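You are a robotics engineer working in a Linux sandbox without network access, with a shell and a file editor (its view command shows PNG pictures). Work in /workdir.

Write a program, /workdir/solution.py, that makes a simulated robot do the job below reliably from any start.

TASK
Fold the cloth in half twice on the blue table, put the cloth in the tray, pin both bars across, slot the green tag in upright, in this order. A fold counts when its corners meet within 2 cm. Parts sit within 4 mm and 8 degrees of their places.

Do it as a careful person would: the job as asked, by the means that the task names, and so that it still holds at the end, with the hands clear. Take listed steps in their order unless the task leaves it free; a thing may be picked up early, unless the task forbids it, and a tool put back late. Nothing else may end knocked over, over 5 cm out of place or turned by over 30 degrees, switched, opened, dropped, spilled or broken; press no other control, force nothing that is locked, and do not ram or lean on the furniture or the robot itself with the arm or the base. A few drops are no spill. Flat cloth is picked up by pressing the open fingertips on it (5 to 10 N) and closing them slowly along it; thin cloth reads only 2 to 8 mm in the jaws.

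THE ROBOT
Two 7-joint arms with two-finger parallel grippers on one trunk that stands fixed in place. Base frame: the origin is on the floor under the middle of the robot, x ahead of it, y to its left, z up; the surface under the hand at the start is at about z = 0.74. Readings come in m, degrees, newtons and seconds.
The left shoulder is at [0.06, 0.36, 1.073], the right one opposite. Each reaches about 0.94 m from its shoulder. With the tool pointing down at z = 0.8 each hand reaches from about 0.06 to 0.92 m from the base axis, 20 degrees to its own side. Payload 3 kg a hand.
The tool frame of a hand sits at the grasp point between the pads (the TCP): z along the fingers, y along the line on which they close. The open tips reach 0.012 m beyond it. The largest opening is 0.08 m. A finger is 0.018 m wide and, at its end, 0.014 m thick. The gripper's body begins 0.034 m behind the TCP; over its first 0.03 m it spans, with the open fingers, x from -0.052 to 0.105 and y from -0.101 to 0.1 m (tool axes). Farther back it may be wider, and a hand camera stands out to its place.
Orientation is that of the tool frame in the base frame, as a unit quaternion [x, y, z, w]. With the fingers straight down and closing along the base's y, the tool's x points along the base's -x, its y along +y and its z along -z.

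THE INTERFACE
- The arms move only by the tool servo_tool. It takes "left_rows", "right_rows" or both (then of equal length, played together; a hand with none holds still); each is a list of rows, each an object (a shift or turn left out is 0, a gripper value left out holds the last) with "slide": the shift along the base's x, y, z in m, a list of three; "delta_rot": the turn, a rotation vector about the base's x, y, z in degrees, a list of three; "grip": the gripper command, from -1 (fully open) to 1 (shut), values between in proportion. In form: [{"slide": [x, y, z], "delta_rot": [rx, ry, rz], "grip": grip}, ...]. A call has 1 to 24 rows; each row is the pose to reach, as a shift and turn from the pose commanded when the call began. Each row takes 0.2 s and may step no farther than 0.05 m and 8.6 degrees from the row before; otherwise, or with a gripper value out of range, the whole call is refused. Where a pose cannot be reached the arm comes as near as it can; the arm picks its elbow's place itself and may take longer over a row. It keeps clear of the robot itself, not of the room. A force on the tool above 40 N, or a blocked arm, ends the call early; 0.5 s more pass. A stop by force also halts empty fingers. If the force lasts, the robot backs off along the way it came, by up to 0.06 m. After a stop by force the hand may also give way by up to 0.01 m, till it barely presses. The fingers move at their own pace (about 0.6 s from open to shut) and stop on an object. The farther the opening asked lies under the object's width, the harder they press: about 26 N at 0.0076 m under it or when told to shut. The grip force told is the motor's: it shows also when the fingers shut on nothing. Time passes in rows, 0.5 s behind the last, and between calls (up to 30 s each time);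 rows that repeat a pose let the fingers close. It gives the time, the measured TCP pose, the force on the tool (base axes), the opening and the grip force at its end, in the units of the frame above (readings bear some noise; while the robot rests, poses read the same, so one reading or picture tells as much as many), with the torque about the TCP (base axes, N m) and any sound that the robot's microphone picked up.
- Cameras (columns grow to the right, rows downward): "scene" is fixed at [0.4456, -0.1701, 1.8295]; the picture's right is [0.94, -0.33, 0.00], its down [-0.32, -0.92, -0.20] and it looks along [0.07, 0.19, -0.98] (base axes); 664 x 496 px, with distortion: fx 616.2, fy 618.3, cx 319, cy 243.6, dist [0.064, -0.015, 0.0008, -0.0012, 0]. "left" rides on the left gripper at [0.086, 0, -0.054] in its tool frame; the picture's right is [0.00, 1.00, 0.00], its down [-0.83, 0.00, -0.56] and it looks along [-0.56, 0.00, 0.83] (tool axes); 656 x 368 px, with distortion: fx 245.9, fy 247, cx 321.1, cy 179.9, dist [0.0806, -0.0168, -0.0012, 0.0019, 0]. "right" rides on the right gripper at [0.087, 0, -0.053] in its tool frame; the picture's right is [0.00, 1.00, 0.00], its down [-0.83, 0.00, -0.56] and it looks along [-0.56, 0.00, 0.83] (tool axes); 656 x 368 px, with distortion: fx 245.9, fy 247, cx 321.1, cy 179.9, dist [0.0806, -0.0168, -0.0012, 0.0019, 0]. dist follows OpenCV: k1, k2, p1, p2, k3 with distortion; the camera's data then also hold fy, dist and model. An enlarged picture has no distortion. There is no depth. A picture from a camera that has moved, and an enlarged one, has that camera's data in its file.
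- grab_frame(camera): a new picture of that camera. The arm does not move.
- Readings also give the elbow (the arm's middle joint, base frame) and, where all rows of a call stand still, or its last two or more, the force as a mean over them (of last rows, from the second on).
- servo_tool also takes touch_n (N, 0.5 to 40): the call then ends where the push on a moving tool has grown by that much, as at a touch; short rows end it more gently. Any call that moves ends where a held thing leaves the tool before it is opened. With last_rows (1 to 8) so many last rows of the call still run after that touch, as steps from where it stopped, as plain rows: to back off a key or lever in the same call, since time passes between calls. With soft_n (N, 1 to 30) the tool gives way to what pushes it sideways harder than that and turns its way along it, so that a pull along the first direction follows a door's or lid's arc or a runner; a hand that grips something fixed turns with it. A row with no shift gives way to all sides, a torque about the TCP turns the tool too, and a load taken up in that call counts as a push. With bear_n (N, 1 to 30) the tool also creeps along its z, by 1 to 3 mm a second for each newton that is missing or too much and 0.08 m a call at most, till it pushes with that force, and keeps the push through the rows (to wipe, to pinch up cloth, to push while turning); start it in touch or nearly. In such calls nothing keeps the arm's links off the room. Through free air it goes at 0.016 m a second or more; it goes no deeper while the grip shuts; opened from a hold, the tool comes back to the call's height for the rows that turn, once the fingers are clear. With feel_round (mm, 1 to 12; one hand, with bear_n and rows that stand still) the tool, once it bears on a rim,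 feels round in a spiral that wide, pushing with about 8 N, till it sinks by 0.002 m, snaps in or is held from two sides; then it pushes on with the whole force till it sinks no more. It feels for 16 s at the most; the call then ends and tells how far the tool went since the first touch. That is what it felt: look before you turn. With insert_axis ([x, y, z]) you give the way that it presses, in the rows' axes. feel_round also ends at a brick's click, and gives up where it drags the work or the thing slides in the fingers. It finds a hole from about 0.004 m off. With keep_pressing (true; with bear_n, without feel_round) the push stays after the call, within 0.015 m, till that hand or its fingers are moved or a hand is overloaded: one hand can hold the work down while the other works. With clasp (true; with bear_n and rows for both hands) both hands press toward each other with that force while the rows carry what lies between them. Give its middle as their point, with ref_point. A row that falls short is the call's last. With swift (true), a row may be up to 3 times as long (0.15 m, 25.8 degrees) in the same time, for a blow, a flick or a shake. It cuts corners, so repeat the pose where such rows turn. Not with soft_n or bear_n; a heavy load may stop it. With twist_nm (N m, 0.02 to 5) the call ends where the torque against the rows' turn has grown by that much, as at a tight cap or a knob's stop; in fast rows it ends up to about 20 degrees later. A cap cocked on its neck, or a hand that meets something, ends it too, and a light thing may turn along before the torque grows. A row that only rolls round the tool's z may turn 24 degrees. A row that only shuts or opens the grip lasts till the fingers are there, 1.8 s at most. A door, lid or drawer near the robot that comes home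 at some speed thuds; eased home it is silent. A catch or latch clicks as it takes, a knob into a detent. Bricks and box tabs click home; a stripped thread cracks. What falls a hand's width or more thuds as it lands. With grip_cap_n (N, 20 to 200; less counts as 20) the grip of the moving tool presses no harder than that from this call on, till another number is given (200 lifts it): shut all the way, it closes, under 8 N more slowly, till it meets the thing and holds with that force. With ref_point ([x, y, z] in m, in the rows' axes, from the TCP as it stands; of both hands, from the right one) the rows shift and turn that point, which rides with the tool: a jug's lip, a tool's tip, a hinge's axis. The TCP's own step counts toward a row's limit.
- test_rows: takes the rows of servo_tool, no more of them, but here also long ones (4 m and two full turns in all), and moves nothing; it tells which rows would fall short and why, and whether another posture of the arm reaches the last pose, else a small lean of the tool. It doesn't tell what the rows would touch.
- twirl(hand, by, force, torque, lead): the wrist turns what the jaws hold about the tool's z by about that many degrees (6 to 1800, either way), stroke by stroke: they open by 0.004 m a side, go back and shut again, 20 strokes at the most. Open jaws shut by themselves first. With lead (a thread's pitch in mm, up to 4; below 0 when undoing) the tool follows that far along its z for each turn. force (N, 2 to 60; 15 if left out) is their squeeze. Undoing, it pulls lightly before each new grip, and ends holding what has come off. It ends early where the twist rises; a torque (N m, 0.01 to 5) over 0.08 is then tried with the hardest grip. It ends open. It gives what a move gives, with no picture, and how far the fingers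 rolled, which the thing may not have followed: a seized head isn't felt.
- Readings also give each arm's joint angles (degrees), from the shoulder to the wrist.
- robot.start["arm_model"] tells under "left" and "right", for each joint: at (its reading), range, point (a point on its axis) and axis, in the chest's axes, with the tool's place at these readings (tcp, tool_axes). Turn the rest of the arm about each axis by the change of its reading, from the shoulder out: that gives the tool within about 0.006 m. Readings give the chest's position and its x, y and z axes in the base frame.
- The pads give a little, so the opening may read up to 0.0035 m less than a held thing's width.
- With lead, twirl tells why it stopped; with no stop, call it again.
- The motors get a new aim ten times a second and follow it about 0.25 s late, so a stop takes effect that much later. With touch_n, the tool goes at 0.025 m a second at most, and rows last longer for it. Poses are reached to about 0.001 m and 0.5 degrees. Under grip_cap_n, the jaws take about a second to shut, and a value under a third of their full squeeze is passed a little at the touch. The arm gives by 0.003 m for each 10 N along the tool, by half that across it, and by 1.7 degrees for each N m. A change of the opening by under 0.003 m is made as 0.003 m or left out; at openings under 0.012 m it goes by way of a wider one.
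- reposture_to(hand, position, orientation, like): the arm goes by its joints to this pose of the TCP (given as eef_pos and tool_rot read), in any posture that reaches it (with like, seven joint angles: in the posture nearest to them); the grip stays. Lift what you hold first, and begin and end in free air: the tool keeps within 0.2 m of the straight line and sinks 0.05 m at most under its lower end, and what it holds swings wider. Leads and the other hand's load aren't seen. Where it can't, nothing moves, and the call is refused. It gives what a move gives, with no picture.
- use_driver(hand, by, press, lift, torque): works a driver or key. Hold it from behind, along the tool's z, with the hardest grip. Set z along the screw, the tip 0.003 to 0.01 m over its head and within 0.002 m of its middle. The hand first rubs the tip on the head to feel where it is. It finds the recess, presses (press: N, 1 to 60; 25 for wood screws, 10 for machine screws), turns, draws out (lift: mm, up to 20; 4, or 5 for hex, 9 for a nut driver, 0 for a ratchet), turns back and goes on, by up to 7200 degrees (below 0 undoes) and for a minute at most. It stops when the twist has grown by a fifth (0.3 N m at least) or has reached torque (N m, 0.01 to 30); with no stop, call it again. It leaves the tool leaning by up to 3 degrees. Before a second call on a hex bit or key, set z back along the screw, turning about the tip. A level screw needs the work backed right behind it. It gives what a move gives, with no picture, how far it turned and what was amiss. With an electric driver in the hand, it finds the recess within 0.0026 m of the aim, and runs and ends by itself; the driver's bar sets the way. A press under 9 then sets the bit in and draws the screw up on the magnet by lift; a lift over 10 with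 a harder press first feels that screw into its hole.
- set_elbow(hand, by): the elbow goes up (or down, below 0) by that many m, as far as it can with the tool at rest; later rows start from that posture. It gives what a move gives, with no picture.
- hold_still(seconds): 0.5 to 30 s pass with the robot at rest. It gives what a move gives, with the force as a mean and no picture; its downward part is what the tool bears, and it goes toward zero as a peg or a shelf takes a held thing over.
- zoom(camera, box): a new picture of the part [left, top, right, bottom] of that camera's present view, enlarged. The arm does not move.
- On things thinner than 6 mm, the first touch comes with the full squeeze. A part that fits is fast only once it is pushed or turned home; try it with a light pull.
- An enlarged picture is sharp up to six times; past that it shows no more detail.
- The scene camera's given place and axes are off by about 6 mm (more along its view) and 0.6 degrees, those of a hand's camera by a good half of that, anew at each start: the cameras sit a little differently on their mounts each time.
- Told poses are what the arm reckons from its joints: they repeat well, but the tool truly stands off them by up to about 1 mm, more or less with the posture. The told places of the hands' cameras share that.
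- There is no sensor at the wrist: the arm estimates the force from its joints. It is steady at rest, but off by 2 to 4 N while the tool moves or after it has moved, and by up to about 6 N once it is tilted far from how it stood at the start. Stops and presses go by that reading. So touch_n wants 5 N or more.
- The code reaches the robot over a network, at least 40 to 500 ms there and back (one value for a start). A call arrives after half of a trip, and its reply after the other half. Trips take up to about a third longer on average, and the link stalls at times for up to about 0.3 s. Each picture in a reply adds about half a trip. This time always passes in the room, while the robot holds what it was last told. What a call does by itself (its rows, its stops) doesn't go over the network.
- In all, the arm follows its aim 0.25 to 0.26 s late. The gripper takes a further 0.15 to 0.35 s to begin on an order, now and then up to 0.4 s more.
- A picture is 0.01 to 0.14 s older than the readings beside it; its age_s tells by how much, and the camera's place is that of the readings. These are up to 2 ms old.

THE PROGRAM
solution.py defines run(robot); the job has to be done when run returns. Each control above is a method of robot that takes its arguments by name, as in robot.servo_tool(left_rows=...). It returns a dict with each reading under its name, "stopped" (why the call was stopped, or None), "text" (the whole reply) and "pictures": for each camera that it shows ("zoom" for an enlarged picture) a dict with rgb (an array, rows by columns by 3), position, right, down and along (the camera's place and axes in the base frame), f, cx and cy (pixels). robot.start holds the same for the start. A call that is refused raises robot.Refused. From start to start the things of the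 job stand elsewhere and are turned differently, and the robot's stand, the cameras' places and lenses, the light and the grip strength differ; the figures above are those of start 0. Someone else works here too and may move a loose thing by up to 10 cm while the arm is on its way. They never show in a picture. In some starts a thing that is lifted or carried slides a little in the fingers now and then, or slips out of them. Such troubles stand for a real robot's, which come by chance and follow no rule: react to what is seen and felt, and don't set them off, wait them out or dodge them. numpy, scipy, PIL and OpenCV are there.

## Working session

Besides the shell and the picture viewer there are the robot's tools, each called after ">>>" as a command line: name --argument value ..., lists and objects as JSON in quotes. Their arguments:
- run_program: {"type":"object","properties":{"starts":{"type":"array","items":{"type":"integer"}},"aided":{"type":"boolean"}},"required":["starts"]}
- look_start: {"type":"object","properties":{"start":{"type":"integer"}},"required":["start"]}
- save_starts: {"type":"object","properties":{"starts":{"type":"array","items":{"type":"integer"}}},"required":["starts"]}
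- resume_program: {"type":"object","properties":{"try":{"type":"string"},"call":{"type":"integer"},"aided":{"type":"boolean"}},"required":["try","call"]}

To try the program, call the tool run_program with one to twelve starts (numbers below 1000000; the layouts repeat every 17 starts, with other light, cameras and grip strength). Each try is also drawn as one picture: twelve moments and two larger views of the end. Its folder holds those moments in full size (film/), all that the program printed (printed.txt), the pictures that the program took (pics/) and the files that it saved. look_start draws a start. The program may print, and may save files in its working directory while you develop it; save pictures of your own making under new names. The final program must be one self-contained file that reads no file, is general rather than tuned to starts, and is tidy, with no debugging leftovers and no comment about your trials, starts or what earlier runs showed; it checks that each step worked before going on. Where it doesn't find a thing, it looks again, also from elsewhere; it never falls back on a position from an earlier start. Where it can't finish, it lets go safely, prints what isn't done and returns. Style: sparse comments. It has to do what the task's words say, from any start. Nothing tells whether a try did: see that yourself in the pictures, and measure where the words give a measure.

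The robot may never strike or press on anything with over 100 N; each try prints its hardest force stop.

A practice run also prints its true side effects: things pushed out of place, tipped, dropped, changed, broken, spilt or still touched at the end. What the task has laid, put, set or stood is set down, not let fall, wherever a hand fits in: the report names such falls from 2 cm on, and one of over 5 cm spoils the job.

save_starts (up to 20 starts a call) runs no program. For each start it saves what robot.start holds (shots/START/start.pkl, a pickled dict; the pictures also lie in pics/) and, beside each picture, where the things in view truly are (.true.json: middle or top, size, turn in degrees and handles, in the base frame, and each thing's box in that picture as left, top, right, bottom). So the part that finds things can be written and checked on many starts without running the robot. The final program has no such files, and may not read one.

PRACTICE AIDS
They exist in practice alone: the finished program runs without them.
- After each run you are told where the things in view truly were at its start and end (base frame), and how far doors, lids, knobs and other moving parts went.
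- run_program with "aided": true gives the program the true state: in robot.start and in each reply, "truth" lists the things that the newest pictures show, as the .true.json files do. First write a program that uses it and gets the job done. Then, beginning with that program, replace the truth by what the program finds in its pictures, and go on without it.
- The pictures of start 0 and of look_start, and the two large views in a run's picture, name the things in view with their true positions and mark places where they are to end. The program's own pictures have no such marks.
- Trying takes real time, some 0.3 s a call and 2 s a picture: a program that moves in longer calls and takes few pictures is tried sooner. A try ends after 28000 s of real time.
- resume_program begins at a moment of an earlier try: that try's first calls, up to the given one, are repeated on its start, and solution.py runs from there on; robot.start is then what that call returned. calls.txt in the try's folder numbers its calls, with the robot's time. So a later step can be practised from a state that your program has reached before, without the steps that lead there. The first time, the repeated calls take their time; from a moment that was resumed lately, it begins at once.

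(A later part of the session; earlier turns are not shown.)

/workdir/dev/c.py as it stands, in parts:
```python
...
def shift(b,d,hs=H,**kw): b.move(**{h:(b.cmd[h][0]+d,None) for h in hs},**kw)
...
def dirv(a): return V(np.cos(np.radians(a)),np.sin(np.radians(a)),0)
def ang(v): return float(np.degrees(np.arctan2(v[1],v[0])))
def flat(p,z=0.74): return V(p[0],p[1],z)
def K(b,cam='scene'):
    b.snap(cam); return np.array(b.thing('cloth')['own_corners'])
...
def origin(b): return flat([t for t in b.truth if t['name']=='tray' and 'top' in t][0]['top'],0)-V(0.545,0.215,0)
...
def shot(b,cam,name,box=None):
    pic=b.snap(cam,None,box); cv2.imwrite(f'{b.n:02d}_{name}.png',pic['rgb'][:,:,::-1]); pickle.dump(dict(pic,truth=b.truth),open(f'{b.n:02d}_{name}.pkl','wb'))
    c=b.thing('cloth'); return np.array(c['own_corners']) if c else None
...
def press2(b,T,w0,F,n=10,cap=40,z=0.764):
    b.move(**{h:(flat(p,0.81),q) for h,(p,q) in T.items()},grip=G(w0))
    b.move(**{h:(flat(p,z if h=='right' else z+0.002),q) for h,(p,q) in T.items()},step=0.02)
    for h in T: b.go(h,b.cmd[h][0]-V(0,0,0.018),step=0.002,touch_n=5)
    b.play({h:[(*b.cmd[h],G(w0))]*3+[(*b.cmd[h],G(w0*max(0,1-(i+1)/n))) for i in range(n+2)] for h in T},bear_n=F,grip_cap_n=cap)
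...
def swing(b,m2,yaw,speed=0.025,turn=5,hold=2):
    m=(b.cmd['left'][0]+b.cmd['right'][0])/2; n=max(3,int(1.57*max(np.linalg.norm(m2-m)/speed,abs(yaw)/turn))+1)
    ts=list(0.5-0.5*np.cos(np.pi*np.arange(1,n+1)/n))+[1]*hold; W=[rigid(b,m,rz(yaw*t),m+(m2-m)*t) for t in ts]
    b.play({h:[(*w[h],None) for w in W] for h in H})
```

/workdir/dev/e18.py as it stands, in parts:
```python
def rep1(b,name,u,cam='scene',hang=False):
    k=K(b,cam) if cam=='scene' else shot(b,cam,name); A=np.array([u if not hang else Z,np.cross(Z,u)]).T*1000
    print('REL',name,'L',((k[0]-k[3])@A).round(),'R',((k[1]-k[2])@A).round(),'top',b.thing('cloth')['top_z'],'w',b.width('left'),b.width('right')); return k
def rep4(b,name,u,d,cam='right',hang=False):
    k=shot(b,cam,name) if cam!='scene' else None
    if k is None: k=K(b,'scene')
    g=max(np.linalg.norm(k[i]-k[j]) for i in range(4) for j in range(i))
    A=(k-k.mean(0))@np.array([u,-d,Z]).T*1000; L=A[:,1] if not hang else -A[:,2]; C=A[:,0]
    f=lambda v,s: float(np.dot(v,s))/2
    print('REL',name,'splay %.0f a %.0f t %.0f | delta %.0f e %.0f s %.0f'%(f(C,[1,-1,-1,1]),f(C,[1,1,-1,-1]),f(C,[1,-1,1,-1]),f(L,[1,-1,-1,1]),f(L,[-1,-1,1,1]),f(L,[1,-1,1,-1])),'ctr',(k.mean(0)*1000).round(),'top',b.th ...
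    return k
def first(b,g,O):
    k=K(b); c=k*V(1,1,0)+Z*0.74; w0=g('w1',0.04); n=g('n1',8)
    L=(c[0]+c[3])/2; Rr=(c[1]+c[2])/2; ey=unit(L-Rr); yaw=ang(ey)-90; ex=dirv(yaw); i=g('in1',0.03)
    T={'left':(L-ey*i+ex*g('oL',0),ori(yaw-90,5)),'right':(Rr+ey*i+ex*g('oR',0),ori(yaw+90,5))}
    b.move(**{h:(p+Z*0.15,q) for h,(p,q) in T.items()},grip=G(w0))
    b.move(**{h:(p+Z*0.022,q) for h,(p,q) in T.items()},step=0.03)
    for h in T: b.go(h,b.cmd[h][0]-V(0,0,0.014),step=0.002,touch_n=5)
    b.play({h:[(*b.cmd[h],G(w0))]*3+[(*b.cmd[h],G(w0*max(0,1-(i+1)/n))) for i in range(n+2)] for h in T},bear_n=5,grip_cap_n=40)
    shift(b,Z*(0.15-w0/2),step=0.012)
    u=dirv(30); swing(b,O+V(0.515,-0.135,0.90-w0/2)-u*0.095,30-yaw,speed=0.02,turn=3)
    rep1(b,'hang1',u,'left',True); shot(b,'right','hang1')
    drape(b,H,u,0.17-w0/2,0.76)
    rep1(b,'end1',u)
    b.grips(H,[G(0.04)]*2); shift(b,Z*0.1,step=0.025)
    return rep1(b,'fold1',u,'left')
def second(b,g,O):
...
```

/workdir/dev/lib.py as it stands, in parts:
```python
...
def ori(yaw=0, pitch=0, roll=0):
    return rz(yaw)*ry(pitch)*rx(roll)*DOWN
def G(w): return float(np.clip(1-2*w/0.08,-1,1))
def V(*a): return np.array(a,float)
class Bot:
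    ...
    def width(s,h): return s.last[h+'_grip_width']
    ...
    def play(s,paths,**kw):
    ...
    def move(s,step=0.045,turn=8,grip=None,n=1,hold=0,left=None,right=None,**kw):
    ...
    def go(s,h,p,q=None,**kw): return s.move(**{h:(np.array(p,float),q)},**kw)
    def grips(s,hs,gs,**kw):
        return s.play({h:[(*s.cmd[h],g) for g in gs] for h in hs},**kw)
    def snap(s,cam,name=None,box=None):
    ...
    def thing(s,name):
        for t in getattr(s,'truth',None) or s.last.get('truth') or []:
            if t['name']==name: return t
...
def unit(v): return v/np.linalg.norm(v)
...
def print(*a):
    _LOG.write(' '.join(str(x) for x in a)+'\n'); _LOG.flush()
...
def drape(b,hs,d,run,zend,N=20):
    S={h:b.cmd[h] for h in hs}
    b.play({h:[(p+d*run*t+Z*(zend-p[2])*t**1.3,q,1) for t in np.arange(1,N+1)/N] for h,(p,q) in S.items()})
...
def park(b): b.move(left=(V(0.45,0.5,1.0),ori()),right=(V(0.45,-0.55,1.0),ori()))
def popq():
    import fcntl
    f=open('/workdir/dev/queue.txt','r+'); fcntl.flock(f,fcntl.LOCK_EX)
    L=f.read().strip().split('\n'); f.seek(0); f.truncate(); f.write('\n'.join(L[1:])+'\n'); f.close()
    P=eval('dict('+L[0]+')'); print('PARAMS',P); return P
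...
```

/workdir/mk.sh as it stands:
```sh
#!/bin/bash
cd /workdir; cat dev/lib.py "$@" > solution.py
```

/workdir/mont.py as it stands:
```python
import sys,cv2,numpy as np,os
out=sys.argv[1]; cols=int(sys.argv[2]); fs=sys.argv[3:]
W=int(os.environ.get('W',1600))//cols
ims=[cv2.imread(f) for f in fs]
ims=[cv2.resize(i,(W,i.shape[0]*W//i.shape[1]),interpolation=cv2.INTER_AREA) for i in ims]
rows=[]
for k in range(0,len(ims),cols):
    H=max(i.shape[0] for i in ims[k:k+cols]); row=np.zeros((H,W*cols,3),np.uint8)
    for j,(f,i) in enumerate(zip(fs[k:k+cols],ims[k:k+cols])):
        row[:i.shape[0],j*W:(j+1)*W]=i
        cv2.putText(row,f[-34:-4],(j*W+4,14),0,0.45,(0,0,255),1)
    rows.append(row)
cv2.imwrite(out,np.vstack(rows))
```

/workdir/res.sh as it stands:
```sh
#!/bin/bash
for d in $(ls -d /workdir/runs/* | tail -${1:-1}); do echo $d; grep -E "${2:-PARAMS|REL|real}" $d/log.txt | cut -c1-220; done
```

View /workdir/view/a.png

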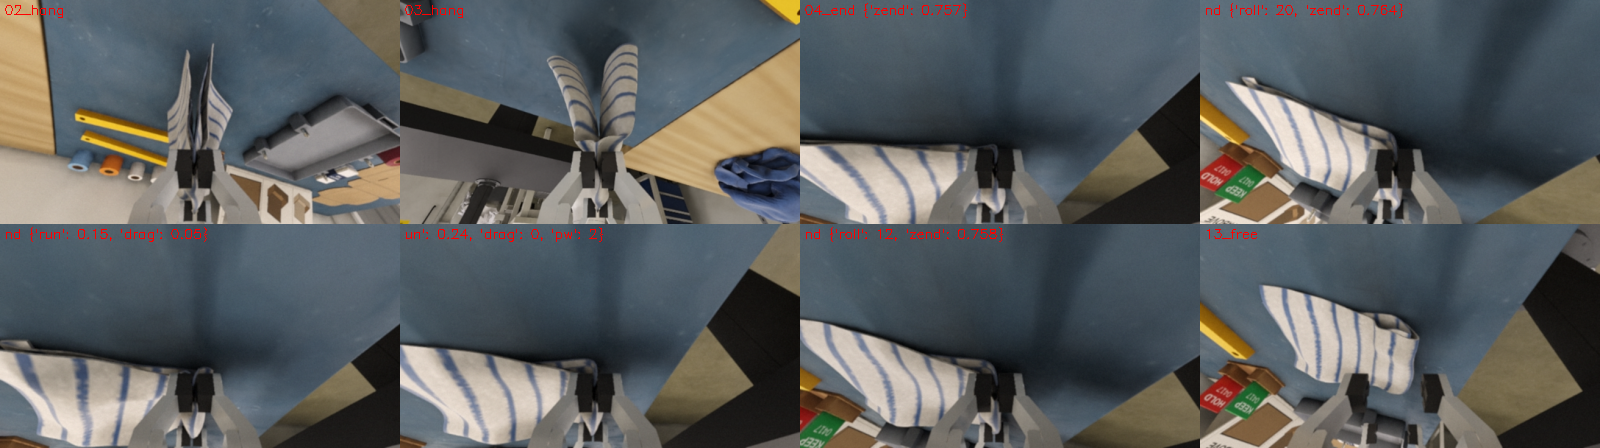

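```bash
cd /workdir; for i in 2 3 4 5 6 7; do echo "--- e$i"; cat dev/e$i.py | cut -c1-220; done; echo; cat dev/f.py | cut -c1-200
```

```text
--- e2
def run(robot):
    b=Bot(robot); t0=time.time()
    c=corners(b); w0=0.04; IN=0.007; OUT=0.010
    b.move(left=(V(0.5,0.10,1.02),ori(-90,-56)),right=(V(0.5,-0.10,0.99),ori(0)),grip=-1)
    b.snap('left','hand')
    b.move(right=(V(0.5,-0.10,0.99),ori(90)))
    b.snap('left','hand')
    b.move(right=(V(0.5,-0.10,0.99),ori(-45)))
    b.snap('left','hand')
    b.move(left=(V(0.45,0.15,1.0),ori()),right=(V(0.45,-0.25,0.99),ori(0)))
    H={'left':('nl','fl',1),'right':('nr','fr',-1)}
    ey=unit(c['nl']-c['nr']); ex=V(ey[1],-ey[0],0); yaw=np.degrees(np.arctan2(ex[1],ex[0]))
    T0,T1=0,0
    P={h:c[a]+ex*IN-s*ey*(w0/2+OUT) for h,(a,f,s) in H.items()}
    b.move(**{h:(P[h]+Z*0.08,ori(yaw,T0)) for h in H},grip=G(w0))
    b.move(**{h:(P[h]+Z*0.022,ori(yaw,T0)) for h in H},step=0.02)
    for h in H: b.go(h,b.cmd[h][0]-V(0,0,0.015),step=0.002,touch_n=5)
    n=8
    b.play({h:[(b.cmd[h][0],b.cmd[h][1],G(w0))]*3+[(b.cmd[h][0]-H[h][2]*ey*w0/2*min(1,(i+1)/n),b.cmd[h][1],G(w0*max(0,1-(i+1)/n))) for i in range(n+4)] for h in H},bear_n=5)
    for h in H: b.snap(h,'pinch')
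    S={h:b.cmd[h][0] for h in H}
    E={h:c[f]-ex*0.012-s*ey*(w0+OUT)+Z*0.035 for h,(a,f,s) in H.items()}
    N=20; paths={}
    for h in H:
        r=np.linalg.norm((E[h]-S[h])[:2])/2
        paths[h]=[(S[h]+(E[h]-S[h])*(1-np.cos(np.pi*t))/2+Z*0.8*r*np.sin(np.pi*t),ori(yaw,T0+(T1-T0)*t),1) for t in np.arange(1,N+1)/N]
    b.play({h:p[:10] for h,p in paths.items()})
    for h in H: b.snap(h,'mid')
    b.play({h:p[10:] for h,p in paths.items()})
    for h in H: b.snap(h,'end')
    b.play({h:[(b.cmd[h][0]+H[h][2]*ey*w0/2*min(1,(i+1)/4),b.cmd[h][1],G(w0*min(1,(i+1)/4))) for i in range(6)] for h in H})
    for h in H: b.snap(h,'open')
    b.move(**{h:(b.cmd[h][0]+Z*0.06,None) for h in H},step=0.02)
    b.move(left=(V(0.45,0.5,1.0),ori()),right=(V(0.45,-0.55,1.0),ori()))
    b.scene('scene',[0.53,-0.13,0.74],0.22)
    print('real',time.time()-t0)
--- e3
def hold(b,h):
    b.last=b.r.hold_still(seconds=0.5); print('   hold',b.state(h))
def run(robot):
    b=Bot(robot); t0=time.time(); h='right'
    b.move(left=(V(0.45,0.4,1.0),ori()),right=(V(0.62,-0.323,0.80),ori(90)),grip=G(0.04))
    b.go(h,V(0.62,-0.326,0.76))
    b.go(h,b.cmd[h][0]-V(0,0,0.015),step=0.002,touch_n=5); hold(b,h)
    for i in range(6):
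        r=b.go(h,b.cmd[h][0]-V(0,0,0.0005),hold=1); hold(b,h)
        if r['stopped']: break
    b.go(h,b.cmd[h][0]+Z*0.03)
    for k,(w0,dz,mode) in enumerate([(0.04,0.001,0),(0.03,0.001,0),(0.04,0,5),(0.03,0,5),(0.024,0.001,0),(0.04,0.0,0)]):
        b.snap('right','x'); c=corners(b)
        p=c['nr']+(c['nl']-c['nr'])*(0.12+0.1*k)+V(0.012,0,0.025)
        print('TEST',w0,dz,mode)
        b.go(h,p+Z*0.02,ori(),grip=G(w0),hold=2); b.go(h,p)
        b.go(h,b.cmd[h][0]-V(0,0,0.018),step=0.002,touch_n=5)
        if dz: b.go(h,b.cmd[h][0]-Z*dz,hold=1)
        n=8
        kw=dict(bear_n=mode) if mode else {}
        b.grips([h],[G(w0*max(0,1-(i+1)/n)) for i in range(n+3)],**kw)
        b.snap(h,'pinch')
        b.grips([h],[G(w0*min(1,(i+1)/4)) for i in range(6)])
        b.go(h,b.cmd[h][0]+Z*0.03)
    print('real',time.time()-t0)
--- e4
def run(robot):
    b=Bot(robot); t0=time.time()
    c=corners(b)
    L=(c['nl']+c['fl'])/2; Rr=(c['nr']+c['fr'])/2
    ey=unit(L-Rr); ex=V(ey[1],-ey[0],0); yaw=np.degrees(np.arctan2(ex[1],ex[0]))
    H=('left','right')
    pinch(b,{'left':(L-ey*0.03,ori(yaw+90)),'right':(Rr+ey*0.03,ori(yaw-90))})
    for h in H: b.snap(h,'pinch')
    b.move(**{h:(b.cmd[h][0]+Z*0.125,None) for h in H},step=0.012)
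    b.move(**{h:(b.cmd[h][0]+ex*0.03,None) for h in H},step=0.012)
    for h in H: b.snap(h,'hang')
    drape(b,H,-ex,0.15,0.76)
    for h in H: b.snap(h,'end')
    b.grips(H,[G(0.04)]*4)
    b.move(**{h:(b.cmd[h][0]+Z*0.06,None) for h in H},step=0.02)
    park(b)
    b.scene('scene',[0.5,-0.13,0.74],0.22); gaps(b)
    c=np.array(b.thing('cloth')['own_corners']); c[:,2]=0.74
    l=c[c[:,1]>c[:,1].mean()].mean(0); r=c[c[:,1]<c[:,1].mean()].mean(0)
    ey=unit(l-r); ex=V(ey[1],-ey[0],0); yaw=np.degrees(np.arctan2(ex[1],ex[0]))
    h='left'
    pinch(b,{h:((l+r)/2-ex*0.06,ori(yaw))})
    b.snap(h,'pinch2')
    b.go('right',V(0.45,-0.38,0.88),ori(90,-30))
    b.go(h,b.cmd[h][0]+Z*0.175,step=0.012)
    b.go(h,b.cmd[h][0]-ey*0.06,step=0.012)
    b.snap(h,'hang2'); b.snap('right','hang2')
    drape(b,[h],ey,0.20,0.765,24)
    b.snap(h,'end2')
    b.grips([h],[G(0.04)]*4)
    b.go(h,b.cmd[h][0]+Z*0.06,step=0.02)
    park(b)
    b.scene('scene',[0.5,-0.1,0.74],0.15); gaps(b)
    print('real',time.time()-t0)
--- e5
def run(robot):
    b=Bot(robot); t0=time.time()
    H=('left','right'); ex=V(1,0,0)
    b.grips(H,[G(0.03)]*3)
    b.move(**{h:(np.r_[b.cmd[h][0][:2],0.7575],None) for h in H},step=0.005)
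    b.move(**{h:(b.cmd[h][0]-ex*0.035,None) for h in H},step=0.005)
    b.snap('left','iron')
    b.move(**{h:(b.cmd[h][0]+Z*0.06,None) for h in H},step=0.02)
    b.snap('left','ironed')
    b.move(right=(V(0.45,-0.38,0.88),ori(90,-30)),left=(V(0.46,0,0.88),ori()))
    h='left'
    for w0,F in [(0.08,8)]:
        b.snap('scene')
        c=np.array(b.thing('cloth')['own_corners']); c[:,2]=0.74
        l=c[c[:,1]>c[:,1].mean()].mean(0); r=c[c[:,1]<c[:,1].mean()].mean(0)
        ey=unit(l-r); ex=V(ey[1],-ey[0],0); yaw=np.degrees(np.arctan2(ex[1],ex[0]))
        print('TRY',w0,F)
        pinch(b,{h:((l+r)/2-ex*0.06,ori(yaw))},w0,F,16)
        b.snap(h,'pinch2')
    b.go(h,b.cmd[h][0]+Z*0.165,step=0.012)
    b.go(h,b.cmd[h][0]-ey*0.06,step=0.012)
    b.snap(h,'hang2'); b.snap('right','hang2')
    drape(b,[h],ey,0.20,0.765,24)
    b.snap(h,'end2')
    b.grips([h],[G(0.04)]*4)
    b.go(h,b.cmd[h][0]+Z*0.06,step=0.02)
    park(b)
    b.scene('scene',[0.5,-0.1,0.74],0.15); gaps(b)
    print('real',time.time()-t0)
--- e6
def run(robot):
    b=Bot(robot); t0=time.time(); P=popq(); g=P.get
    b.snap('scene')
    c=np.array(b.thing('cloth')['own_corners']); c[:,2]=0.74
    l=c[c[:,1]>c[:,1].mean()].mean(0); r=c[c[:,1]<c[:,1].mean()].mean(0)
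    ey=unit(l-r); ex=V(ey[1],-ey[0],0); yaw=np.degrees(np.arctan2(ex[1],ex[0]))
    h='left'; p=(l+r)/2-ex*g('inset',0.06)+ey*g('dy',0); q=ori(yaw); w0=g('w0',0.08); n=g('n',10)
    b.go(h,p+Z*0.08,q,grip=G(w0)); b.go(h,p+Z*0.026,step=0.02)
    b.go(h,b.cmd[h][0]-V(0,0,0.018),step=0.002,touch_n=5)
    kw=dict(grip_cap_n=g('cap')) if g('cap') else {}
    b.grips([h],[G(w0)]*3+[G(w0*max(0,1-(i+1)/n)) for i in range(n+2)],bear_n=g('F',8),**kw)
    rel(b,'pinch',p)
    b.go(h,b.cmd[h][0]+Z*g('lift',0.175),step=0.012)
    d=ey*g('dir',-1)
    b.go(h,b.cmd[h][0]-d*0.1,step=0.02,hold=3)
    o=b.cmd[h][0]*V(1,1,0)+Z*0.74
    rel(b,'hang',o)
    p0,q0=b.cmd[h]; N=24; tilt=g('tilt',0); ax=np.cross(Z,d)
    b.play({h:[(p0+d*g('run',0.18)*t**g('ex',1)+Z*(g('zend',0.765)-p0[2])*t**g('ez',1.3),R.from_rotvec(ax*np.radians(tilt)*t)*q0,1) for t in np.arange(1,N+1)/N]})
    rel(b,'end',o)
    b.grips([h],[G(0.04)]*2)
    b.go(h,b.cmd[h][0]+Z*0.06,step=0.02)
    b.go(h,o+d*0.09+V(0.0,0,0.12),ori(yaw,20))
    rel(b,'free',o)
    print('real',time.time()-t0)
--- e7
def run(robot):
    b=Bot(robot); t0=time.time(); P=popq(); g=P.get
    b.snap('scene')
    c=np.array(b.thing('cloth')['own_corners']); c[:,2]=0.74
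    l=c[[0,3]].mean(0); r=c[[1,2]].mean(0)
    ey=unit(l-r); ex=V(ey[1],-ey[0],0); yaw=np.degrees(np.arctan2(ex[1],ex[0]))
    h='right'; w0=g('w0',0.06); n=10; across=g('across',0)
    e=g('e',0.015 if across else w0/2+0.018)
    p=r-ex*g('inset',0.06)+ey*e; q=ori(yaw-90*across)
    b.move(right=(p+Z*0.08,q),left=(V(0.5,0.15,0.95),ori(-90,-10)),grip=G(w0)); b.go(h,p+Z*0.026,step=0.02)
    b.go(h,b.cmd[h][0]-V(0,0,0.018),step=0.002,touch_n=5)
    b.grips([h],[G(w0)]*3+[G(w0*max(0,1-(i+1)/n)) for i in range(n+2)],bear_n=g('F',8),grip_cap_n=40)
    rel(b,'pinch',p,h)
    p0=b.cmd[h][0]; L=0.36-e-(0 if across else w0/2-0.012)
    N=16; o=p0+ey*0.08; o[2]=0.74
    b.play({h:[(p0+ey*0.14*t+Z*(L+0.0)*t,q,1) for t in np.arange(1,N+1)/N]})
    b.go(h,o+Z*(L+0.012)-ey*0.03,step=0.015,hold=4)
    rel(b,'hang',o,h); rel(b,'hang',o)
    p0=b.cmd[h][0]; a=g('a',0.19); N=16
    b.play({h:[(p0+ey*(a+0.03)*t-Z*(a+0.01)*t**1.25,q,1) for t in np.arange(1,N+1)/N]})
    rel(b,'half',o,h)
    k=np.array(b.thing('cloth')['own_corners']); l=k[[0,3]].mean(0); l[2]=0.74
    p0=b.cmd[h][0]; p1=l-ex*g('inset',0.06)+ey*e+Z*g('zend',0.02); N=16
    b.play({h:[(p0+(p1-p0)*V(t,t,t**2),q,1) for t in np.arange(1,N+1)/N]})
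    rel(b,'end',o,h)
    if g('press'):
        b.go(h,b.cmd[h][0]-V(0,0,0.01),step=0.002,touch_n=5)
    b.grips([h],[G(w0*(i+1)/6) for i in range(6)])
    rel(b,'open',o,h)
    b.go(h,b.cmd[h][0]+Z*0.06,step=0.02)
    b.go(h,o+ey*0.09+V(0.03,0,0.12),ori(yaw,20))
    rel(b,'free',o,h)
    print('real',time.time()-t0)

def pinch2(b,T,w0,F,n=10):
    b.move(**{h:(p+Z*0.08,q) for h,(p,q) in T.items()},grip=G(w0))
    b.move(**{h:(p+Z*0.026,q) for h,(p,q) in T.items()},step=0.02)
    for h in T: b.go(h,b.cmd[h][0]-V(0,0,0.018),step=0.002,touch_n=5)
    b.play({h:[(b.cmd[h][0],b.cmd[h][1],G(w0))]*3+[(b.cmd[h][0],b.cmd[h][1],G(w0*max(0,1-(i+1)/n))) for i in range(n+2)] for h in T},bear_n=F,grip_cap_n=40)
H=('left','right')
def shift(b,d,hs=H,**kw): b.move(**{h:(b.cmd[h][0]+d,None) for h in hs},**kw)
def fold1(b,g):
    c=np.array(b.thing('cloth')['own_corners']); c[:,2]=0.74; m=c.mean(0)
    ey=unit(c[0]-c[1]+c[3]-c[2]); ex=V(ey[1],-ey[0],0); yaw=np.degrees(np.arctan2(ex[1],ex[0]))
    s=0.13-g('in1',0.03); th=g('th',0.008)
    b.move(left=(m+ex*s+ey*0.2+Z*0.2,ori(yaw)),right=(m-ex*s-ey*0.05+Z*0.2,ori(yaw)))
    b.go('left',m+ex*s+Z*0.2)
    pinch2(b,{'left':(m+ex*s-ey*s*th,ori(yaw)),'right':(m-ex*s+ey*s*th,ori(yaw))},0.04,5,8)
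    rel(b,'pinch1',m)
    shift(b,Z*0.175,step=0.012); d=ey*g('d1',-1)
    shift(b,-d*0.08,step=0.015,hold=2)
    rel(b,'hang1',m)
    drape(b,H,d,0.19,0.76,22)
    rel(b,'end1',m)
    b.grips(H,[G(0.04)]*2)
    shift(b,Z*0.1,step=0.025)
    b.go('left',b.cmd['left'][0]+ey*0.2+Z*0.05)
    b.move(left=(m+ey*0.15+Z*0.2,ori(yaw-90)),right=(m-ey*0.15+Z*0.2,ori(yaw+90)))
    rel(b,'free1',m)
def fold2(b,g):
    b.snap('left')
    c=np.array(b.thing('cloth')['own_corners']); c[:,2]=0.74
    n=c[:2].mean(0); f=c[2:].mean(0); ex=unit(f-n); ey=V(-ex[1],ex[0],0); yaw=np.degrees(np.arctan2(ex[1],ex[0]))
    m=(n+f)/2+ex*g('dx',0); t=g('tilt',10); d1=g('d1',-1); w0=g('w0',0.07)
    a,e=m+ey*d1*g('a',0.025),m+ey*d1*g('e',0.135)
    L,Rr=(a,e) if d1<0 else (e,a)
    pinch2(b,{'left':(L,ori(yaw-90,t)),'right':(Rr,ori(yaw+90,t))},w0,g('F',8))
    rel(b,'pinch2',m); rel(b,'pinch2',m,'right')
    shift(b,Z*g('lift',0.12),step=0.012); d=ex*g('d2',-1)
    shift(b,-d*0.04,step=0.015,hold=2)
    rel(b,'hang2',m); rel(b,'hang2',m,'right')
    drape(b,H,d,g('run',0.14),0.765,20)
    rel(b,'end2',m)
    b.grips(H,[G(0.04)]*2)
    shift(b,Z*0.08,step=0.025)
    b.move(left=(m+ey*(0.02+d1*0.08)+Z*0.15+d*0.04,ori(yaw-90,20)),right=(m-ey*0.3+Z*0.2,ori(yaw+90)))
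    rel(b,'free2',m)
```

```bash
cd /workdir; cat > dev/e20.py <<'EOF'
def rel4(name,k,u,v,o):
    A=(k-o)@np.array([u,v,Z]).T*1000; g=max(np.linalg.norm(k[i]-k[j]) for i in range(4) for j in range(i))
    print('REL',name,A.round().astype(int).tolist(),'GAP %.0f'%(g*1000))
def second(b,g,O):
    h='right'; k=K(b,'scene'); v=unit(flat(k[0]+k[3]-k[1]-k[2],0)); u=V(v[1],-v[0],0); yaw=ang(u)
    l=flat(k[[0,3]].mean(0)); r=flat(k[[1,2]].mean(0)); w0=g('w0',0.04); n=8; ins=g('ins',0.045)
    p=r+u*ins+v*g('e',0.03); q=ori(yaw,g('pitch',0),g('r0',0))
    b.move(right=(p+Z*0.08,q),left=(l+u*0.05+v*0.2+Z*0.17,ori(-90+180,0) if 0 else ori(yaw,0)),grip=G(w0)); b.go(h,p+Z*0.025,step=0.02)
    b.go(h,b.cmd[h][0]-Z*0.018,step=0.002,touch_n=5); p0=b.cmd[h][0]
    b.play({h:[(p0,q,G(w0))]*3+[(p0+v*g('follow',0)*w0/2*min(1,(i+1)/n),q,G(w0*max(0,1-(i+1)/n))) for i in range(n+2)]},bear_n=g('F',8),grip_cap_n=40)
    k=shot(b,h,'pinch',[200,60,456,300]); rel4('pinch w=%.4f'%b.width(h),k,u,v,flat(b.cmd[h][0]))
    l=flat(k[[0,3]].mean(0)); p0=b.cmd[h][0]; p1=flat(l+u*ins-v*g('short',0.048),g('zend',0.766)); N=24
    D=np.linalg.norm((p1-p0)[:2])/2; ts=np.arange(1,N+1)/N
    path=[(p0+(p1-p0)*t+Z*D*g('hi',0.9)*(1-abs(2*t-1)**1.4),ori(yaw,g('pitch',0),g('r0',0)+(g('r1',0)-g('r0',0))*t),1) for t in ts]
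    b.play({h:path[:12]}); k=shot(b,h,'mid'); rel4('mid w=%.4f'%b.width(h),k,u,v,l)
    b.play({h:path[12:]}); k=shot(b,h,'end'); rel4('end w=%.4f'%b.width(h),k,u,v,l)
    b.grips([h],[G(0.05)]*2,grip_cap_n=200); k=shot(b,h,'open'); rel4('open',k,u,v,l)
    b.go(h,b.cmd[h][0]+Z*0.05+v*0.03,step=0.012); k=shot(b,h,'up'); rel4('up',k,u,v,l)
    b.go(h,flat(l+u*0.05-v*0.08,0.86),ori(yaw,15)); k=shot(b,h,'free'); rel4('free top %s'%b.thing('cloth')['top_z'],k,u,v,l)
EOF
./mk.sh dev/c.py dev/e18.py dev/e20.py; cat > dev/queue.txt <<'EOF'
e=0.03
e=0.018,r0=4,short=0.038
EOF
```

```text
(no output)
```

>>> resume_program --try "026_start0" --call 16 --aided true

```text
start 0: the program ran to its end; ended at 68 s after 16 calls; force stops 0; side effects: none; picture: runs/038_start0/film.png
truly, at the start (base frame, m): cloth middle [0.53, -0.129, 0.741], its own corners [[0.395, 0.058, 0.741], [0.396, -0.302, 0.742], [0.656, -0.311, 0.741], [0.655, 0.049, 0.741]], 100% lying open; blue table top [0.649, 0.315, 0.74], turned -90.0 degrees; tray top [0.545, 0.215, 0.744], turned -90.0 degrees; keeper bar middle [0.703, -0.179, 0.748], turned -86.0 degrees; keeper bar middle [0.805, -0.166, 0.748], turned -99.0 degrees; green tag middle [0.705, 0.03, 0.78], turned -90.0 degrees; tray middle [0.539, 0.215, 0.767], turned -90.0 degrees; leaflet middle [0.843, 0.325, 0.873], turned -90.0 degrees; swatch pad middle [0.6, 0.415, 0.752], turned -180.0 degrees; binding roll middle [0.46, 0.415, 0.756], turned 90.0 degrees; red tag middle [0.765, 0.03, 0.78], turned -90.0 degrees; brown mailer right inner wall middle [0.52, 0.514, 0.741], turned to 0.0 degrees (shut 90.0, open 0.0); brown mailer right wall top middle [0.52, 0.545, 0.741], turned to 0.0 degrees (shut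 90.0, open 0.0); brown mailer right back ear middle [0.612, 0.582, 0.741], turned to 0.0 degrees (shut 90.0, open 0.0); brown mailer right outer wall middle [0.52, 0.578, 0.741], turned to 0.0 degrees (shut 90.0, open 0.0)
truly, at the end (base frame, m): cloth middle [0.496, -0.072, 0.747], its own corners [[0.441, 0.041, 0.741], [0.449, -0.026, 0.755], [0.438, -0.14, 0.744], [0.456, 0.037, 0.741]], 32% lying open; blue table top [0.649, 0.315, 0.74], turned -90.0 degrees; tray top [0.545, 0.215, 0.744], turned -90.0 degrees; keeper bar middle [0.703, -0.179, 0.748], turned -86.0 degrees; keeper bar middle [0.805, -0.166, 0.748], turned -99.0 degrees; green tag middle [0.705, 0.03, 0.78], turned -90.0 degrees; tray middle [0.539, 0.215, 0.767], turned -90.0 degrees; binding roll middle [0.46, 0.415, 0.756], turned 90.0 degrees; swatch pad middle [0.6, 0.415, 0.752], turned -180.0 degrees; red tag middle [0.765, 0.03, 0.78], turned -90.0 degrees; brown mailer right inner wall middle [0.52, 0.514, 0.741], turned to 0.0 degrees (shut 90.0, open 0.0); brown mailer right wall top middle [0.52, 0.545, 0.741], turned to 0.0 degrees (shut 90.0, open 0.0); leaflet middle [0.843, 0.325, 0.873], turned -90.0 degrees; brown mailer right outer wall middle [0.52, 0.578, 0.741], turned to 0.0 degrees (shut 90.0, open 0.0); brown mailer right front ear middle [0.428, 0.582, 0.741], turned to -0.0 degrees (shut 90.0, open 0.0); brown mailer right back ear middle [0.612, 0.582, 0.741], turned to 0.0 degrees (shut 90.0, open 0.0)
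truly, parts that move: brown mailer right inner wall turns from 90 (shut) to 0 (open) degrees: 0 at the start, 0 to 0 on the way, 0 at the end; brown mailer right wall top turns from 90 (shut) to 0 (open) degrees: 0 at the start, 0 to 0 on the way, 0 at the end; brown mailer right back ear turns from 90 (shut) to 0 (open) degrees: 0 at the start, 0 to 0 on the way, 0 at the end; brown mailer right outer wall turns from 90 (shut) to 0 (open) degrees: 0 at the start, 0 to 0 on the way, 0 at the end; brown mailer right front ear turns from 90 (shut) to 0 (open) degrees: -0 at the start, -0 to -0 on the way, -0 at the end; brown mailer right lid wing turns from 90 (shut) to 0 (open) degrees: 0 at the start, 0 to 0 on the way, 0 at the end
```

>>> resume_program --try "026_start0" --call 16 --aided true

```text
start 0: the program ran to its end; ended at 70 s after 16 calls; force stops 0; side effects: none; picture: runs/039_start0/film.png
truly, at the start (base frame, m): cloth middle [0.53, -0.129, 0.741], its own corners [[0.395, 0.058, 0.741], [0.396, -0.302, 0.742], [0.656, -0.311, 0.741], [0.655, 0.049, 0.741]], 100% lying open; blue table top [0.649, 0.315, 0.74], turned -90.0 degrees; tray top [0.545, 0.215, 0.744], turned -90.0 degrees; keeper bar middle [0.703, -0.179, 0.748], turned -86.0 degrees; keeper bar middle [0.805, -0.166, 0.748], turned -99.0 degrees; green tag middle [0.705, 0.03, 0.78], turned -90.0 degrees; tray middle [0.539, 0.215, 0.767], turned -90.0 degrees; leaflet middle [0.843, 0.325, 0.873], turned -90.0 degrees; swatch pad middle [0.6, 0.415, 0.752], turned -180.0 degrees; binding roll middle [0.46, 0.415, 0.756], turned 90.0 degrees; red tag middle [0.765, 0.03, 0.78], turned -90.0 degrees; brown mailer right inner wall middle [0.52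, 0.514, 0.741], turned to 0.0 degrees (shut 90.0, open 0.0); brown mailer right wall top middle [0.52, 0.545, 0.741], turned to 0.0 degrees (shut 90.0, open 0.0); brown mailer right back ear middle [0.612, 0.582, 0.741], turned to 0.0 degrees (shut 90.0, open 0.0); brown mailer right outer wall middle [0.52, 0.578, 0.741], turned to 0.0 degrees (shut 90.0, open 0.0)
truly, at the end (base frame, m): cloth middle [0.497, -0.055, 0.746], its own corners [[0.439, 0.073, 0.742], [0.453, 0.021, 0.75], [0.388, -0.093, 0.741], [0.448, 0.062, 0.741]], 37% lying open; blue table top [0.649, 0.315, 0.74], turned -90.0 degrees; tray top [0.545, 0.215, 0.744], turned -90.0 degrees; keeper bar middle [0.703, -0.179, 0.748], turned -86.0 degrees; keeper bar middle [0.805, -0.166, 0.748], turned -99.0 degrees; green tag middle [0.705, 0.03, 0.78], turned -90.0 degrees; tray middle [0.539, 0.215, 0.767], turned -90.0 degrees; binding roll middle [0.46, 0.415, 0.756], turned 90.0 degrees; swatch pad middle [0.6, 0.415, 0.752], turned -180.0 degrees; red tag middle [0.765, 0.03, 0.78], turned -90.0 degrees; brown mailer right inner wall middle [0.52, 0.514, 0.741], turned to 0.0 degrees (shut 90.0, open 0.0); brown mailer right wall top middle [0.52, 0.545, 0.741], turned to 0.0 degrees (shut 90.0, open 0.0); leaflet middle [0.843, 0.325, 0.873], turned -90.0 degrees; brown mailer right outer wall middle [0.52, 0.578, 0.741], turned to 0.0 degrees (shut 90.0, open 0.0); brown mailer right front ear middle [0.428, 0.582, 0.741], turned to -0.0 degrees (shut 90.0, open 0.0); brown mailer right back ear middle [0.612, 0.582, 0.741], turned to 0.0 degrees (shut 90.0, open 0.0)
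truly, parts that move: brown mailer right inner wall turns from 90 (shut) to 0 (open) degrees: 0 at the start, 0 to 0 on the way, 0 at the end; brown mailer right wall top turns from 90 (shut) to 0 (open) degrees: 0 at the start, 0 to 0 on the way, 0 at the end; brown mailer right back ear turns from 90 (shut) to 0 (open) degrees: 0 at the start, 0 to 0 on the way, 0 at the end; brown mailer right outer wall turns from 90 (shut) to 0 (open) degrees: 0 at the start, 0 to 0 on the way, 0 at the end; brown mailer right front ear turns from 90 (shut) to 0 (open) degrees: -0 at the start, -0 to -0 on the way, -0 at the end; brown mailer right lid wing turns from 90 (shut) to 0 (open) degrees: 0 at the start, 0 to 0 on the way, 0 at the end
```

```bash
cd /workdir; ./res.sh 2 'PARAMS|REL|>>'; python3 mont.py view/a.png 3 $(for d in $(ls -d runs/* | tail -2); do ls $d/[0-9]*.png; done)
```

```text
/workdir/runs/038_start0
PARAMS {'e': 0.03}
REL pinch w=0.0047 [[-57, 316, 1], [-41, -22, 3], [-41, -27, 1], [-43, 313, 1]] GAP 343
REL mid w=0.0023 [[-7, 1, 1], [9, -205, 113], [-2, -205, 3], [7, -1, 1]] GAP 236
REL end w=0.0023 [[-6, 8, 1], [3, -69, 6], [-8, -173, 2], [9, 5, 1]] GAP 181
REL open [[-6, 8, 1], [-1, -63, 7], [-8, -173, 5], [9, 5, 1]] GAP 181
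REL up [[-6, 8, 1], [2, -58, 16], [-8, -173, 4], [9, 5, 1]] GAP 181
REL free top 0.782 [[-6, 8, 1], [2, -58, 15], [-8, -173, 4], [9, 5, 1]] GAP 181
/workdir/runs/039_start0
PARAMS {'e': 0.018, 'r0': 4, 'short': 0.038}
REL pinch w=0.0082 [[-51, 345, 2], [-38, -13, 10], [-41, -16, 1], [-41, 335, 1]] GAP 361
REL mid w=0.0017 [[-5, 6, 2], [0, -199, 144], [-31, -245, 1], [5, -5, 1]] GAP 253
REL end w=0.0019 [[-13, 28, 3], [4, -27, 23], [-63, -137, 1], [-4, 17, 1]] GAP 173
REL open [[-13, 28, 2], [3, -25, 13], [-63, -138, 1], [-4, 17, 1]] GAP 174
REL up [[-13, 28, 2], [2, -24, 10], [-63, -138, 1], [-4, 17, 1]] GAP 174
REL free top 0.773 [[-13, 28, 2], [2, -24, 10], [-63, -138, 1], [-4, 17, 1]] GAP 174
```

View /workdir/view/a.png

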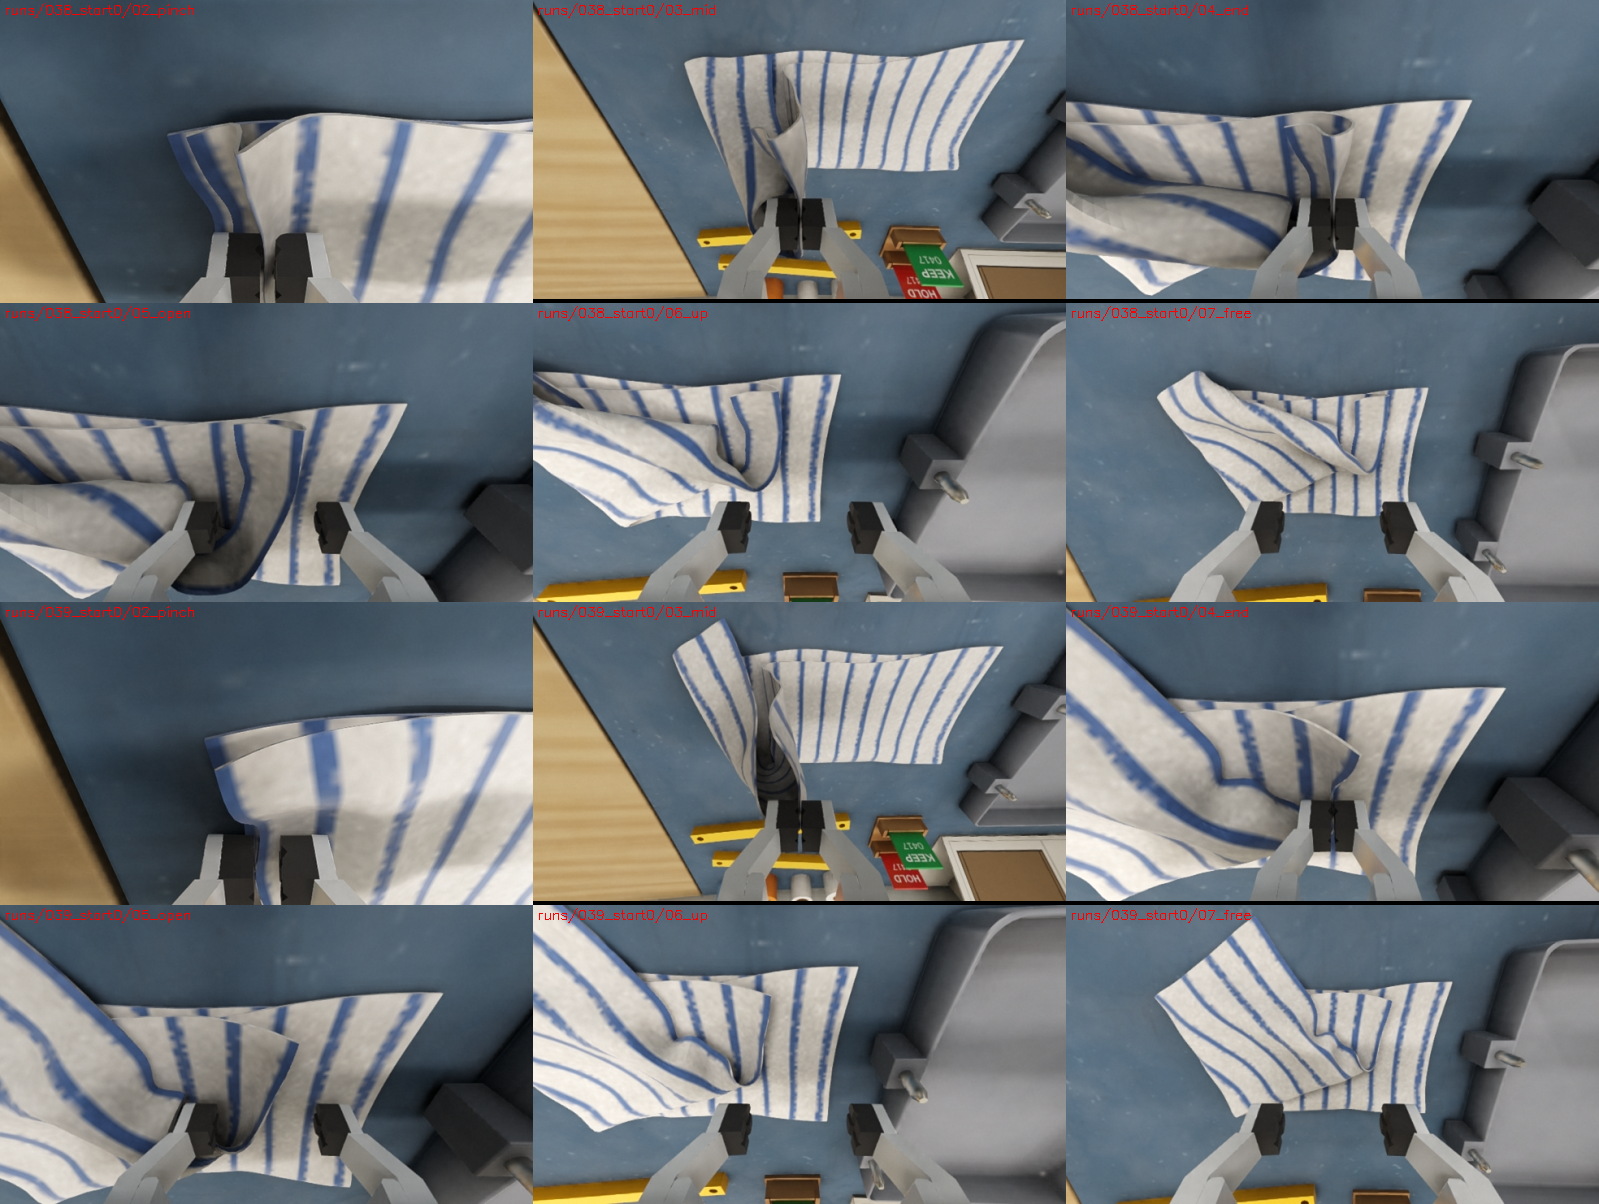

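```bash
cd /workdir; cat > dev/e21.py <<'EOF'
def comb(b,g,k):
    v=unit(flat(k[0]+k[3]-k[1]-k[2],0)); u=V(v[1],-v[0],0); yaw=ang(u); m=flat(k.mean(0))+u*g('cu',0.06); cv=g('cv',0.13)
    T={'left':(m+v*cv,ori(yaw-90,0)),'right':(m-v*cv,ori(yaw+90,0))}
    b.move(**{h:(flat(p,0.765),q) for h,(p,q) in T.items()},grip=G(g('cw',0.02)),step=0.03)
    for h in T: b.go(h,b.cmd[h][0]-V(0,0,0.016),step=0.002,touch_n=5)
    D={'left':u*g('dL',0.010)+v*g('dv',0),'right':u*g('dR',0.010)+v*g('dv',0)}
    b.play({h:[(b.cmd[h][0]+D[h]*min(1,max(0,(i-1)/5)),b.cmd[h][1],None) for i in range(9)] for h in T},bear_n=g('cF',4))
    rep1(b,'combed',u)
    shift(b,Z*0.1,step=0.02)
    return rep1(b,'comb',u,'left')
def second(b,g,O):
    k=K(b,'right'); m=flat(k[[2,3]].mean(0)); v=unit(flat(k[0]+k[3]-k[1]-k[2],0)); u=V(v[1],-v[0],0); yaw=ang(u); m=m+v*(g('dy',0)+(k.mean(0)-m)@v)
    T={'right':(m+u*g('r',-0.008),ori(yaw,g('pr',0))),'left':(m+u*g('l',0.106),ori(yaw-180,g('pl',-12)))}
    press2(b,T,g('w0',0.05),g('F',8),cap=g('cap',40))
    shot(b,'right','pinch',[200,140,456,320])
    shift(b,Z*0.18,step=0.012,hold=2)
    rep4(b,'hang',u,-v,hang=True); shot(b,'left','hang')
    swing(b,O+V(0.65,-0.12,0.935),90-yaw)
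    drape(b,H,-EX,0.19,0.762,22)
    shift(b,-EX*0.03,step=0.006)
    rep4(b,'end',EY,-EX,'scene')
    b.grips(H,[G(0.035)]*2,grip_cap_n=200); shift(b,Z*0.06,step=0.02)
    rep4(b,'free',EY,-EX)
def run(robot):
    b=Bot(robot); P=popq(); g=P.get; O=V(0,0,0)
    if g('full'):
        park(b); b.snap('scene'); O=origin(b)
        k=first(b,g,O)
        if g('comb'): k=comb(b,g,k)
        m=flat(k.mean(0),0.88); u=dirv(30)
        b.move(left=(m+u*0.2+EY*0.05,ori(-150,-12)),right=(m+u*0.02,ori(30)))
        shot(b,'right','over')
    second(b,g,O)
EOF
sed -i "s/rep1(b,'hang1',u,'left',True); shot(b,'right','hang1')/rep1(b,'hang1',u,'scene',True)/; s/    rep1(b,'end1',u)//; s/return rep1(b,'fold1',u,'left')/return rep1(b,'fold1',u,'scene')/" dev/e18.py
./mk.sh dev/c.py dev/e18.py dev/e21.py; cat > dev/queue.txt <<'EOF'
full=1,r=-0.009
full=1,comb=1,r=-0.005,l=0.112
EOF
```

```text
(no output)
```

>>> run_program --starts '[0,17]' --aided true

```text
start 0: the program ran to its end; ended at 73 s after 34 calls; force stops 0; side effects: none; picture: runs/040_start0/film.png
truly, at the start (base frame, m): cloth middle [0.53, -0.129, 0.741], its own corners [[0.395, 0.058, 0.741], [0.396, -0.302, 0.742], [0.656, -0.311, 0.741], [0.655, 0.049, 0.741]], 100% lying open; blue table top [0.649, 0.315, 0.74], turned -90.0 degrees; tray top [0.545, 0.215, 0.744], turned -90.0 degrees; keeper bar middle [0.703, -0.179, 0.748], turned -86.0 degrees; keeper bar middle [0.805, -0.166, 0.748], turned -99.0 degrees; green tag middle [0.705, 0.03, 0.78], turned -90.0 degrees; tray middle [0.539, 0.215, 0.767], turned -90.0 degrees; leaflet middle [0.843, 0.325, 0.873], turned -90.0 degrees; swatch pad middle [0.6, 0.415, 0.752], turned -180.0 degrees; binding roll middle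 [0.46, 0.415, 0.756], turned 90.0 degrees; red tag middle [0.765, 0.03, 0.78], turned -90.0 degrees; brown mailer right inner wall middle [0.52, 0.514, 0.741], turned to 0.0 degrees (shut 90.0, open 0.0); brown mailer right wall top middle [0.52, 0.545, 0.741], turned to 0.0 degrees (shut 90.0, open 0.0); brown mailer right back ear middle [0.612, 0.582, 0.741], turned to 0.0 degrees (shut 90.0, open 0.0); brown mailer right outer wall middle [0.52, 0.578, 0.741], turned to 0.0 degrees (shut 90.0, open 0.0)
truly, at the end (base frame, m): cloth middle [0.505, -0.114, 0.749], its own corners [[0.572, -0.185, 0.741], [0.588, -0.176, 0.742], [0.604, -0.159, 0.741], [0.591, -0.163, 0.741]], 29% lying open; blue table top [0.649, 0.315, 0.74], turned -90.0 degrees; tray top [0.545, 0.215, 0.744], turned -90.0 degrees; keeper bar middle [0.703, -0.179, 0.748], turned -86.0 degrees; keeper bar middle [0.805, -0.166, 0.748], turned -99.0 degrees; green tag middle [0.705, 0.03, 0.78], turned -90.0 degrees; tray middle [0.539, 0.215, 0.767], turned -90.0 degrees; red tag middle [0.765, 0.03, 0.78], turned -90.0 degrees
truly, parts that move: brown mailer right inner wall turns from 90 (shut) to 0 (open) degrees: 0 at the start, 0 to 0 on the way, 0 at the end; brown mailer right wall top turns from 90 (shut) to 0 (open) degrees: 0 at the start, 0 to 0 on the way, 0 at the end; brown mailer right back ear turns from 90 (shut) to 0 (open) degrees: 0 at the start, 0 to 0 on the way, 0 at the end; brown mailer right outer wall turns from 90 (shut) to 0 (open) degrees: 0 at the start, 0 to 0 on the way, 0 at the end; brown mailer back wall turns from 90 (shut) to 0 (open) degrees: -0 at the start, -0 to -0 on the way, -0 at the end; brown mailer right lid wing turns from 90 (shut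) to 0 (open) degrees: 0 at the start, 0 to 0 on the way, 0 at the end; brown mailer right front ear turns from 90 (shut) to 0 (open) degrees: -0 at the start, -0 to -0 on the way, -0 at the end; brown mailer front wall turns from 90 (shut) to 0 (open) degrees: 0 at the start, 0 to 0 on the way, 0 at the end

start 17: the program ran to its end; ended at 82 s after 41 calls; force stops 0; side effects: none; picture: runs/040_start17/film.png
truly, at the start (base frame, m): cloth middle [0.53, -0.129, 0.741], its own corners [[0.395, 0.058, 0.741], [0.396, -0.302, 0.742], [0.656, -0.311, 0.741], [0.655, 0.049, 0.741]], 100% lying open; blue table top [0.649, 0.315, 0.74], turned -90.0 degrees; tray top [0.545, 0.215, 0.744], turned -90.0 degrees; keeper bar middle [0.703, -0.179, 0.748], turned -86.0 degrees; keeper bar middle [0.805, -0.166, 0.748], turned -99.0 degrees; green tag middle [0.705, 0.03, 0.78], turned -90.0 degrees; tray middle [0.539, 0.215, 0.767], turned -90.0 degrees; leaflet middle [0.843, 0.325, 0.873], turned -90.0 degrees; red tag middle [0.765, 0.03, 0.78], turned -90.0 degrees; swatch pad middle [0.6, 0.415, 0.752], turned -180.0 degrees; label roll middle [0.898, -0.28, 0.76], turned 90.0 degrees; label roll middle [0.89, -0.205, 0.76], turned 90.0 degrees
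truly, at the end (base frame, m): cloth middle [0.503, -0.123, 0.746], its own corners [[0.582, -0.191, 0.741], [0.601, -0.168, 0.745], [0.6, -0.166, 0.741], [0.584, -0.173, 0.742]], 28% lying open; blue table top [0.649, 0.315, 0.74], turned -90.0 degrees; tray top [0.545, 0.215, 0.744], turned -90.0 degrees; keeper bar middle [0.703, -0.179, 0.748], turned -86.0 degrees; keeper bar middle [0.805, -0.166, 0.748], turned -99.0 degrees; green tag middle [0.705, 0.03, 0.78], turned -90.0 degrees; tray middle [0.539, 0.215, 0.767], turned -90.0 degrees; red tag middle [0.765, 0.03, 0.78], turned -90.0 degrees
truly, parts that move: brown mailer right inner wall turns from 90 (shut) to 0 (open) degrees: 0 at the start, 0 to 0 on the way, 0 at the end; brown mailer right wall top turns from 90 (shut) to 0 (open) degrees: 0 at the start, 0 to 0 on the way, 0 at the end; brown mailer right front ear turns from 90 (shut) to 0 (open) degrees: -0 at the start, -0 to -0 on the way, -0 at the end; brown mailer right outer wall turns from 90 (shut) to 0 (open) degrees: 0 at the start, 0 to 0 on the way, 0 at the end; brown mailer right back ear turns from 90 (shut) to 0 (open) degrees: 0 at the start, 0 to 0 on the way, 0 at the end; brown mailer back wall turns from 90 (shut) to 0 (open) degrees: -0 at the start, -0 to -0 on the way, -0 at the end; brown mailer right lid wing turns from 90 (shut) to 0 (open) degrees: 0 at the start, 0 to 0 on the way, 0 at the end
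```

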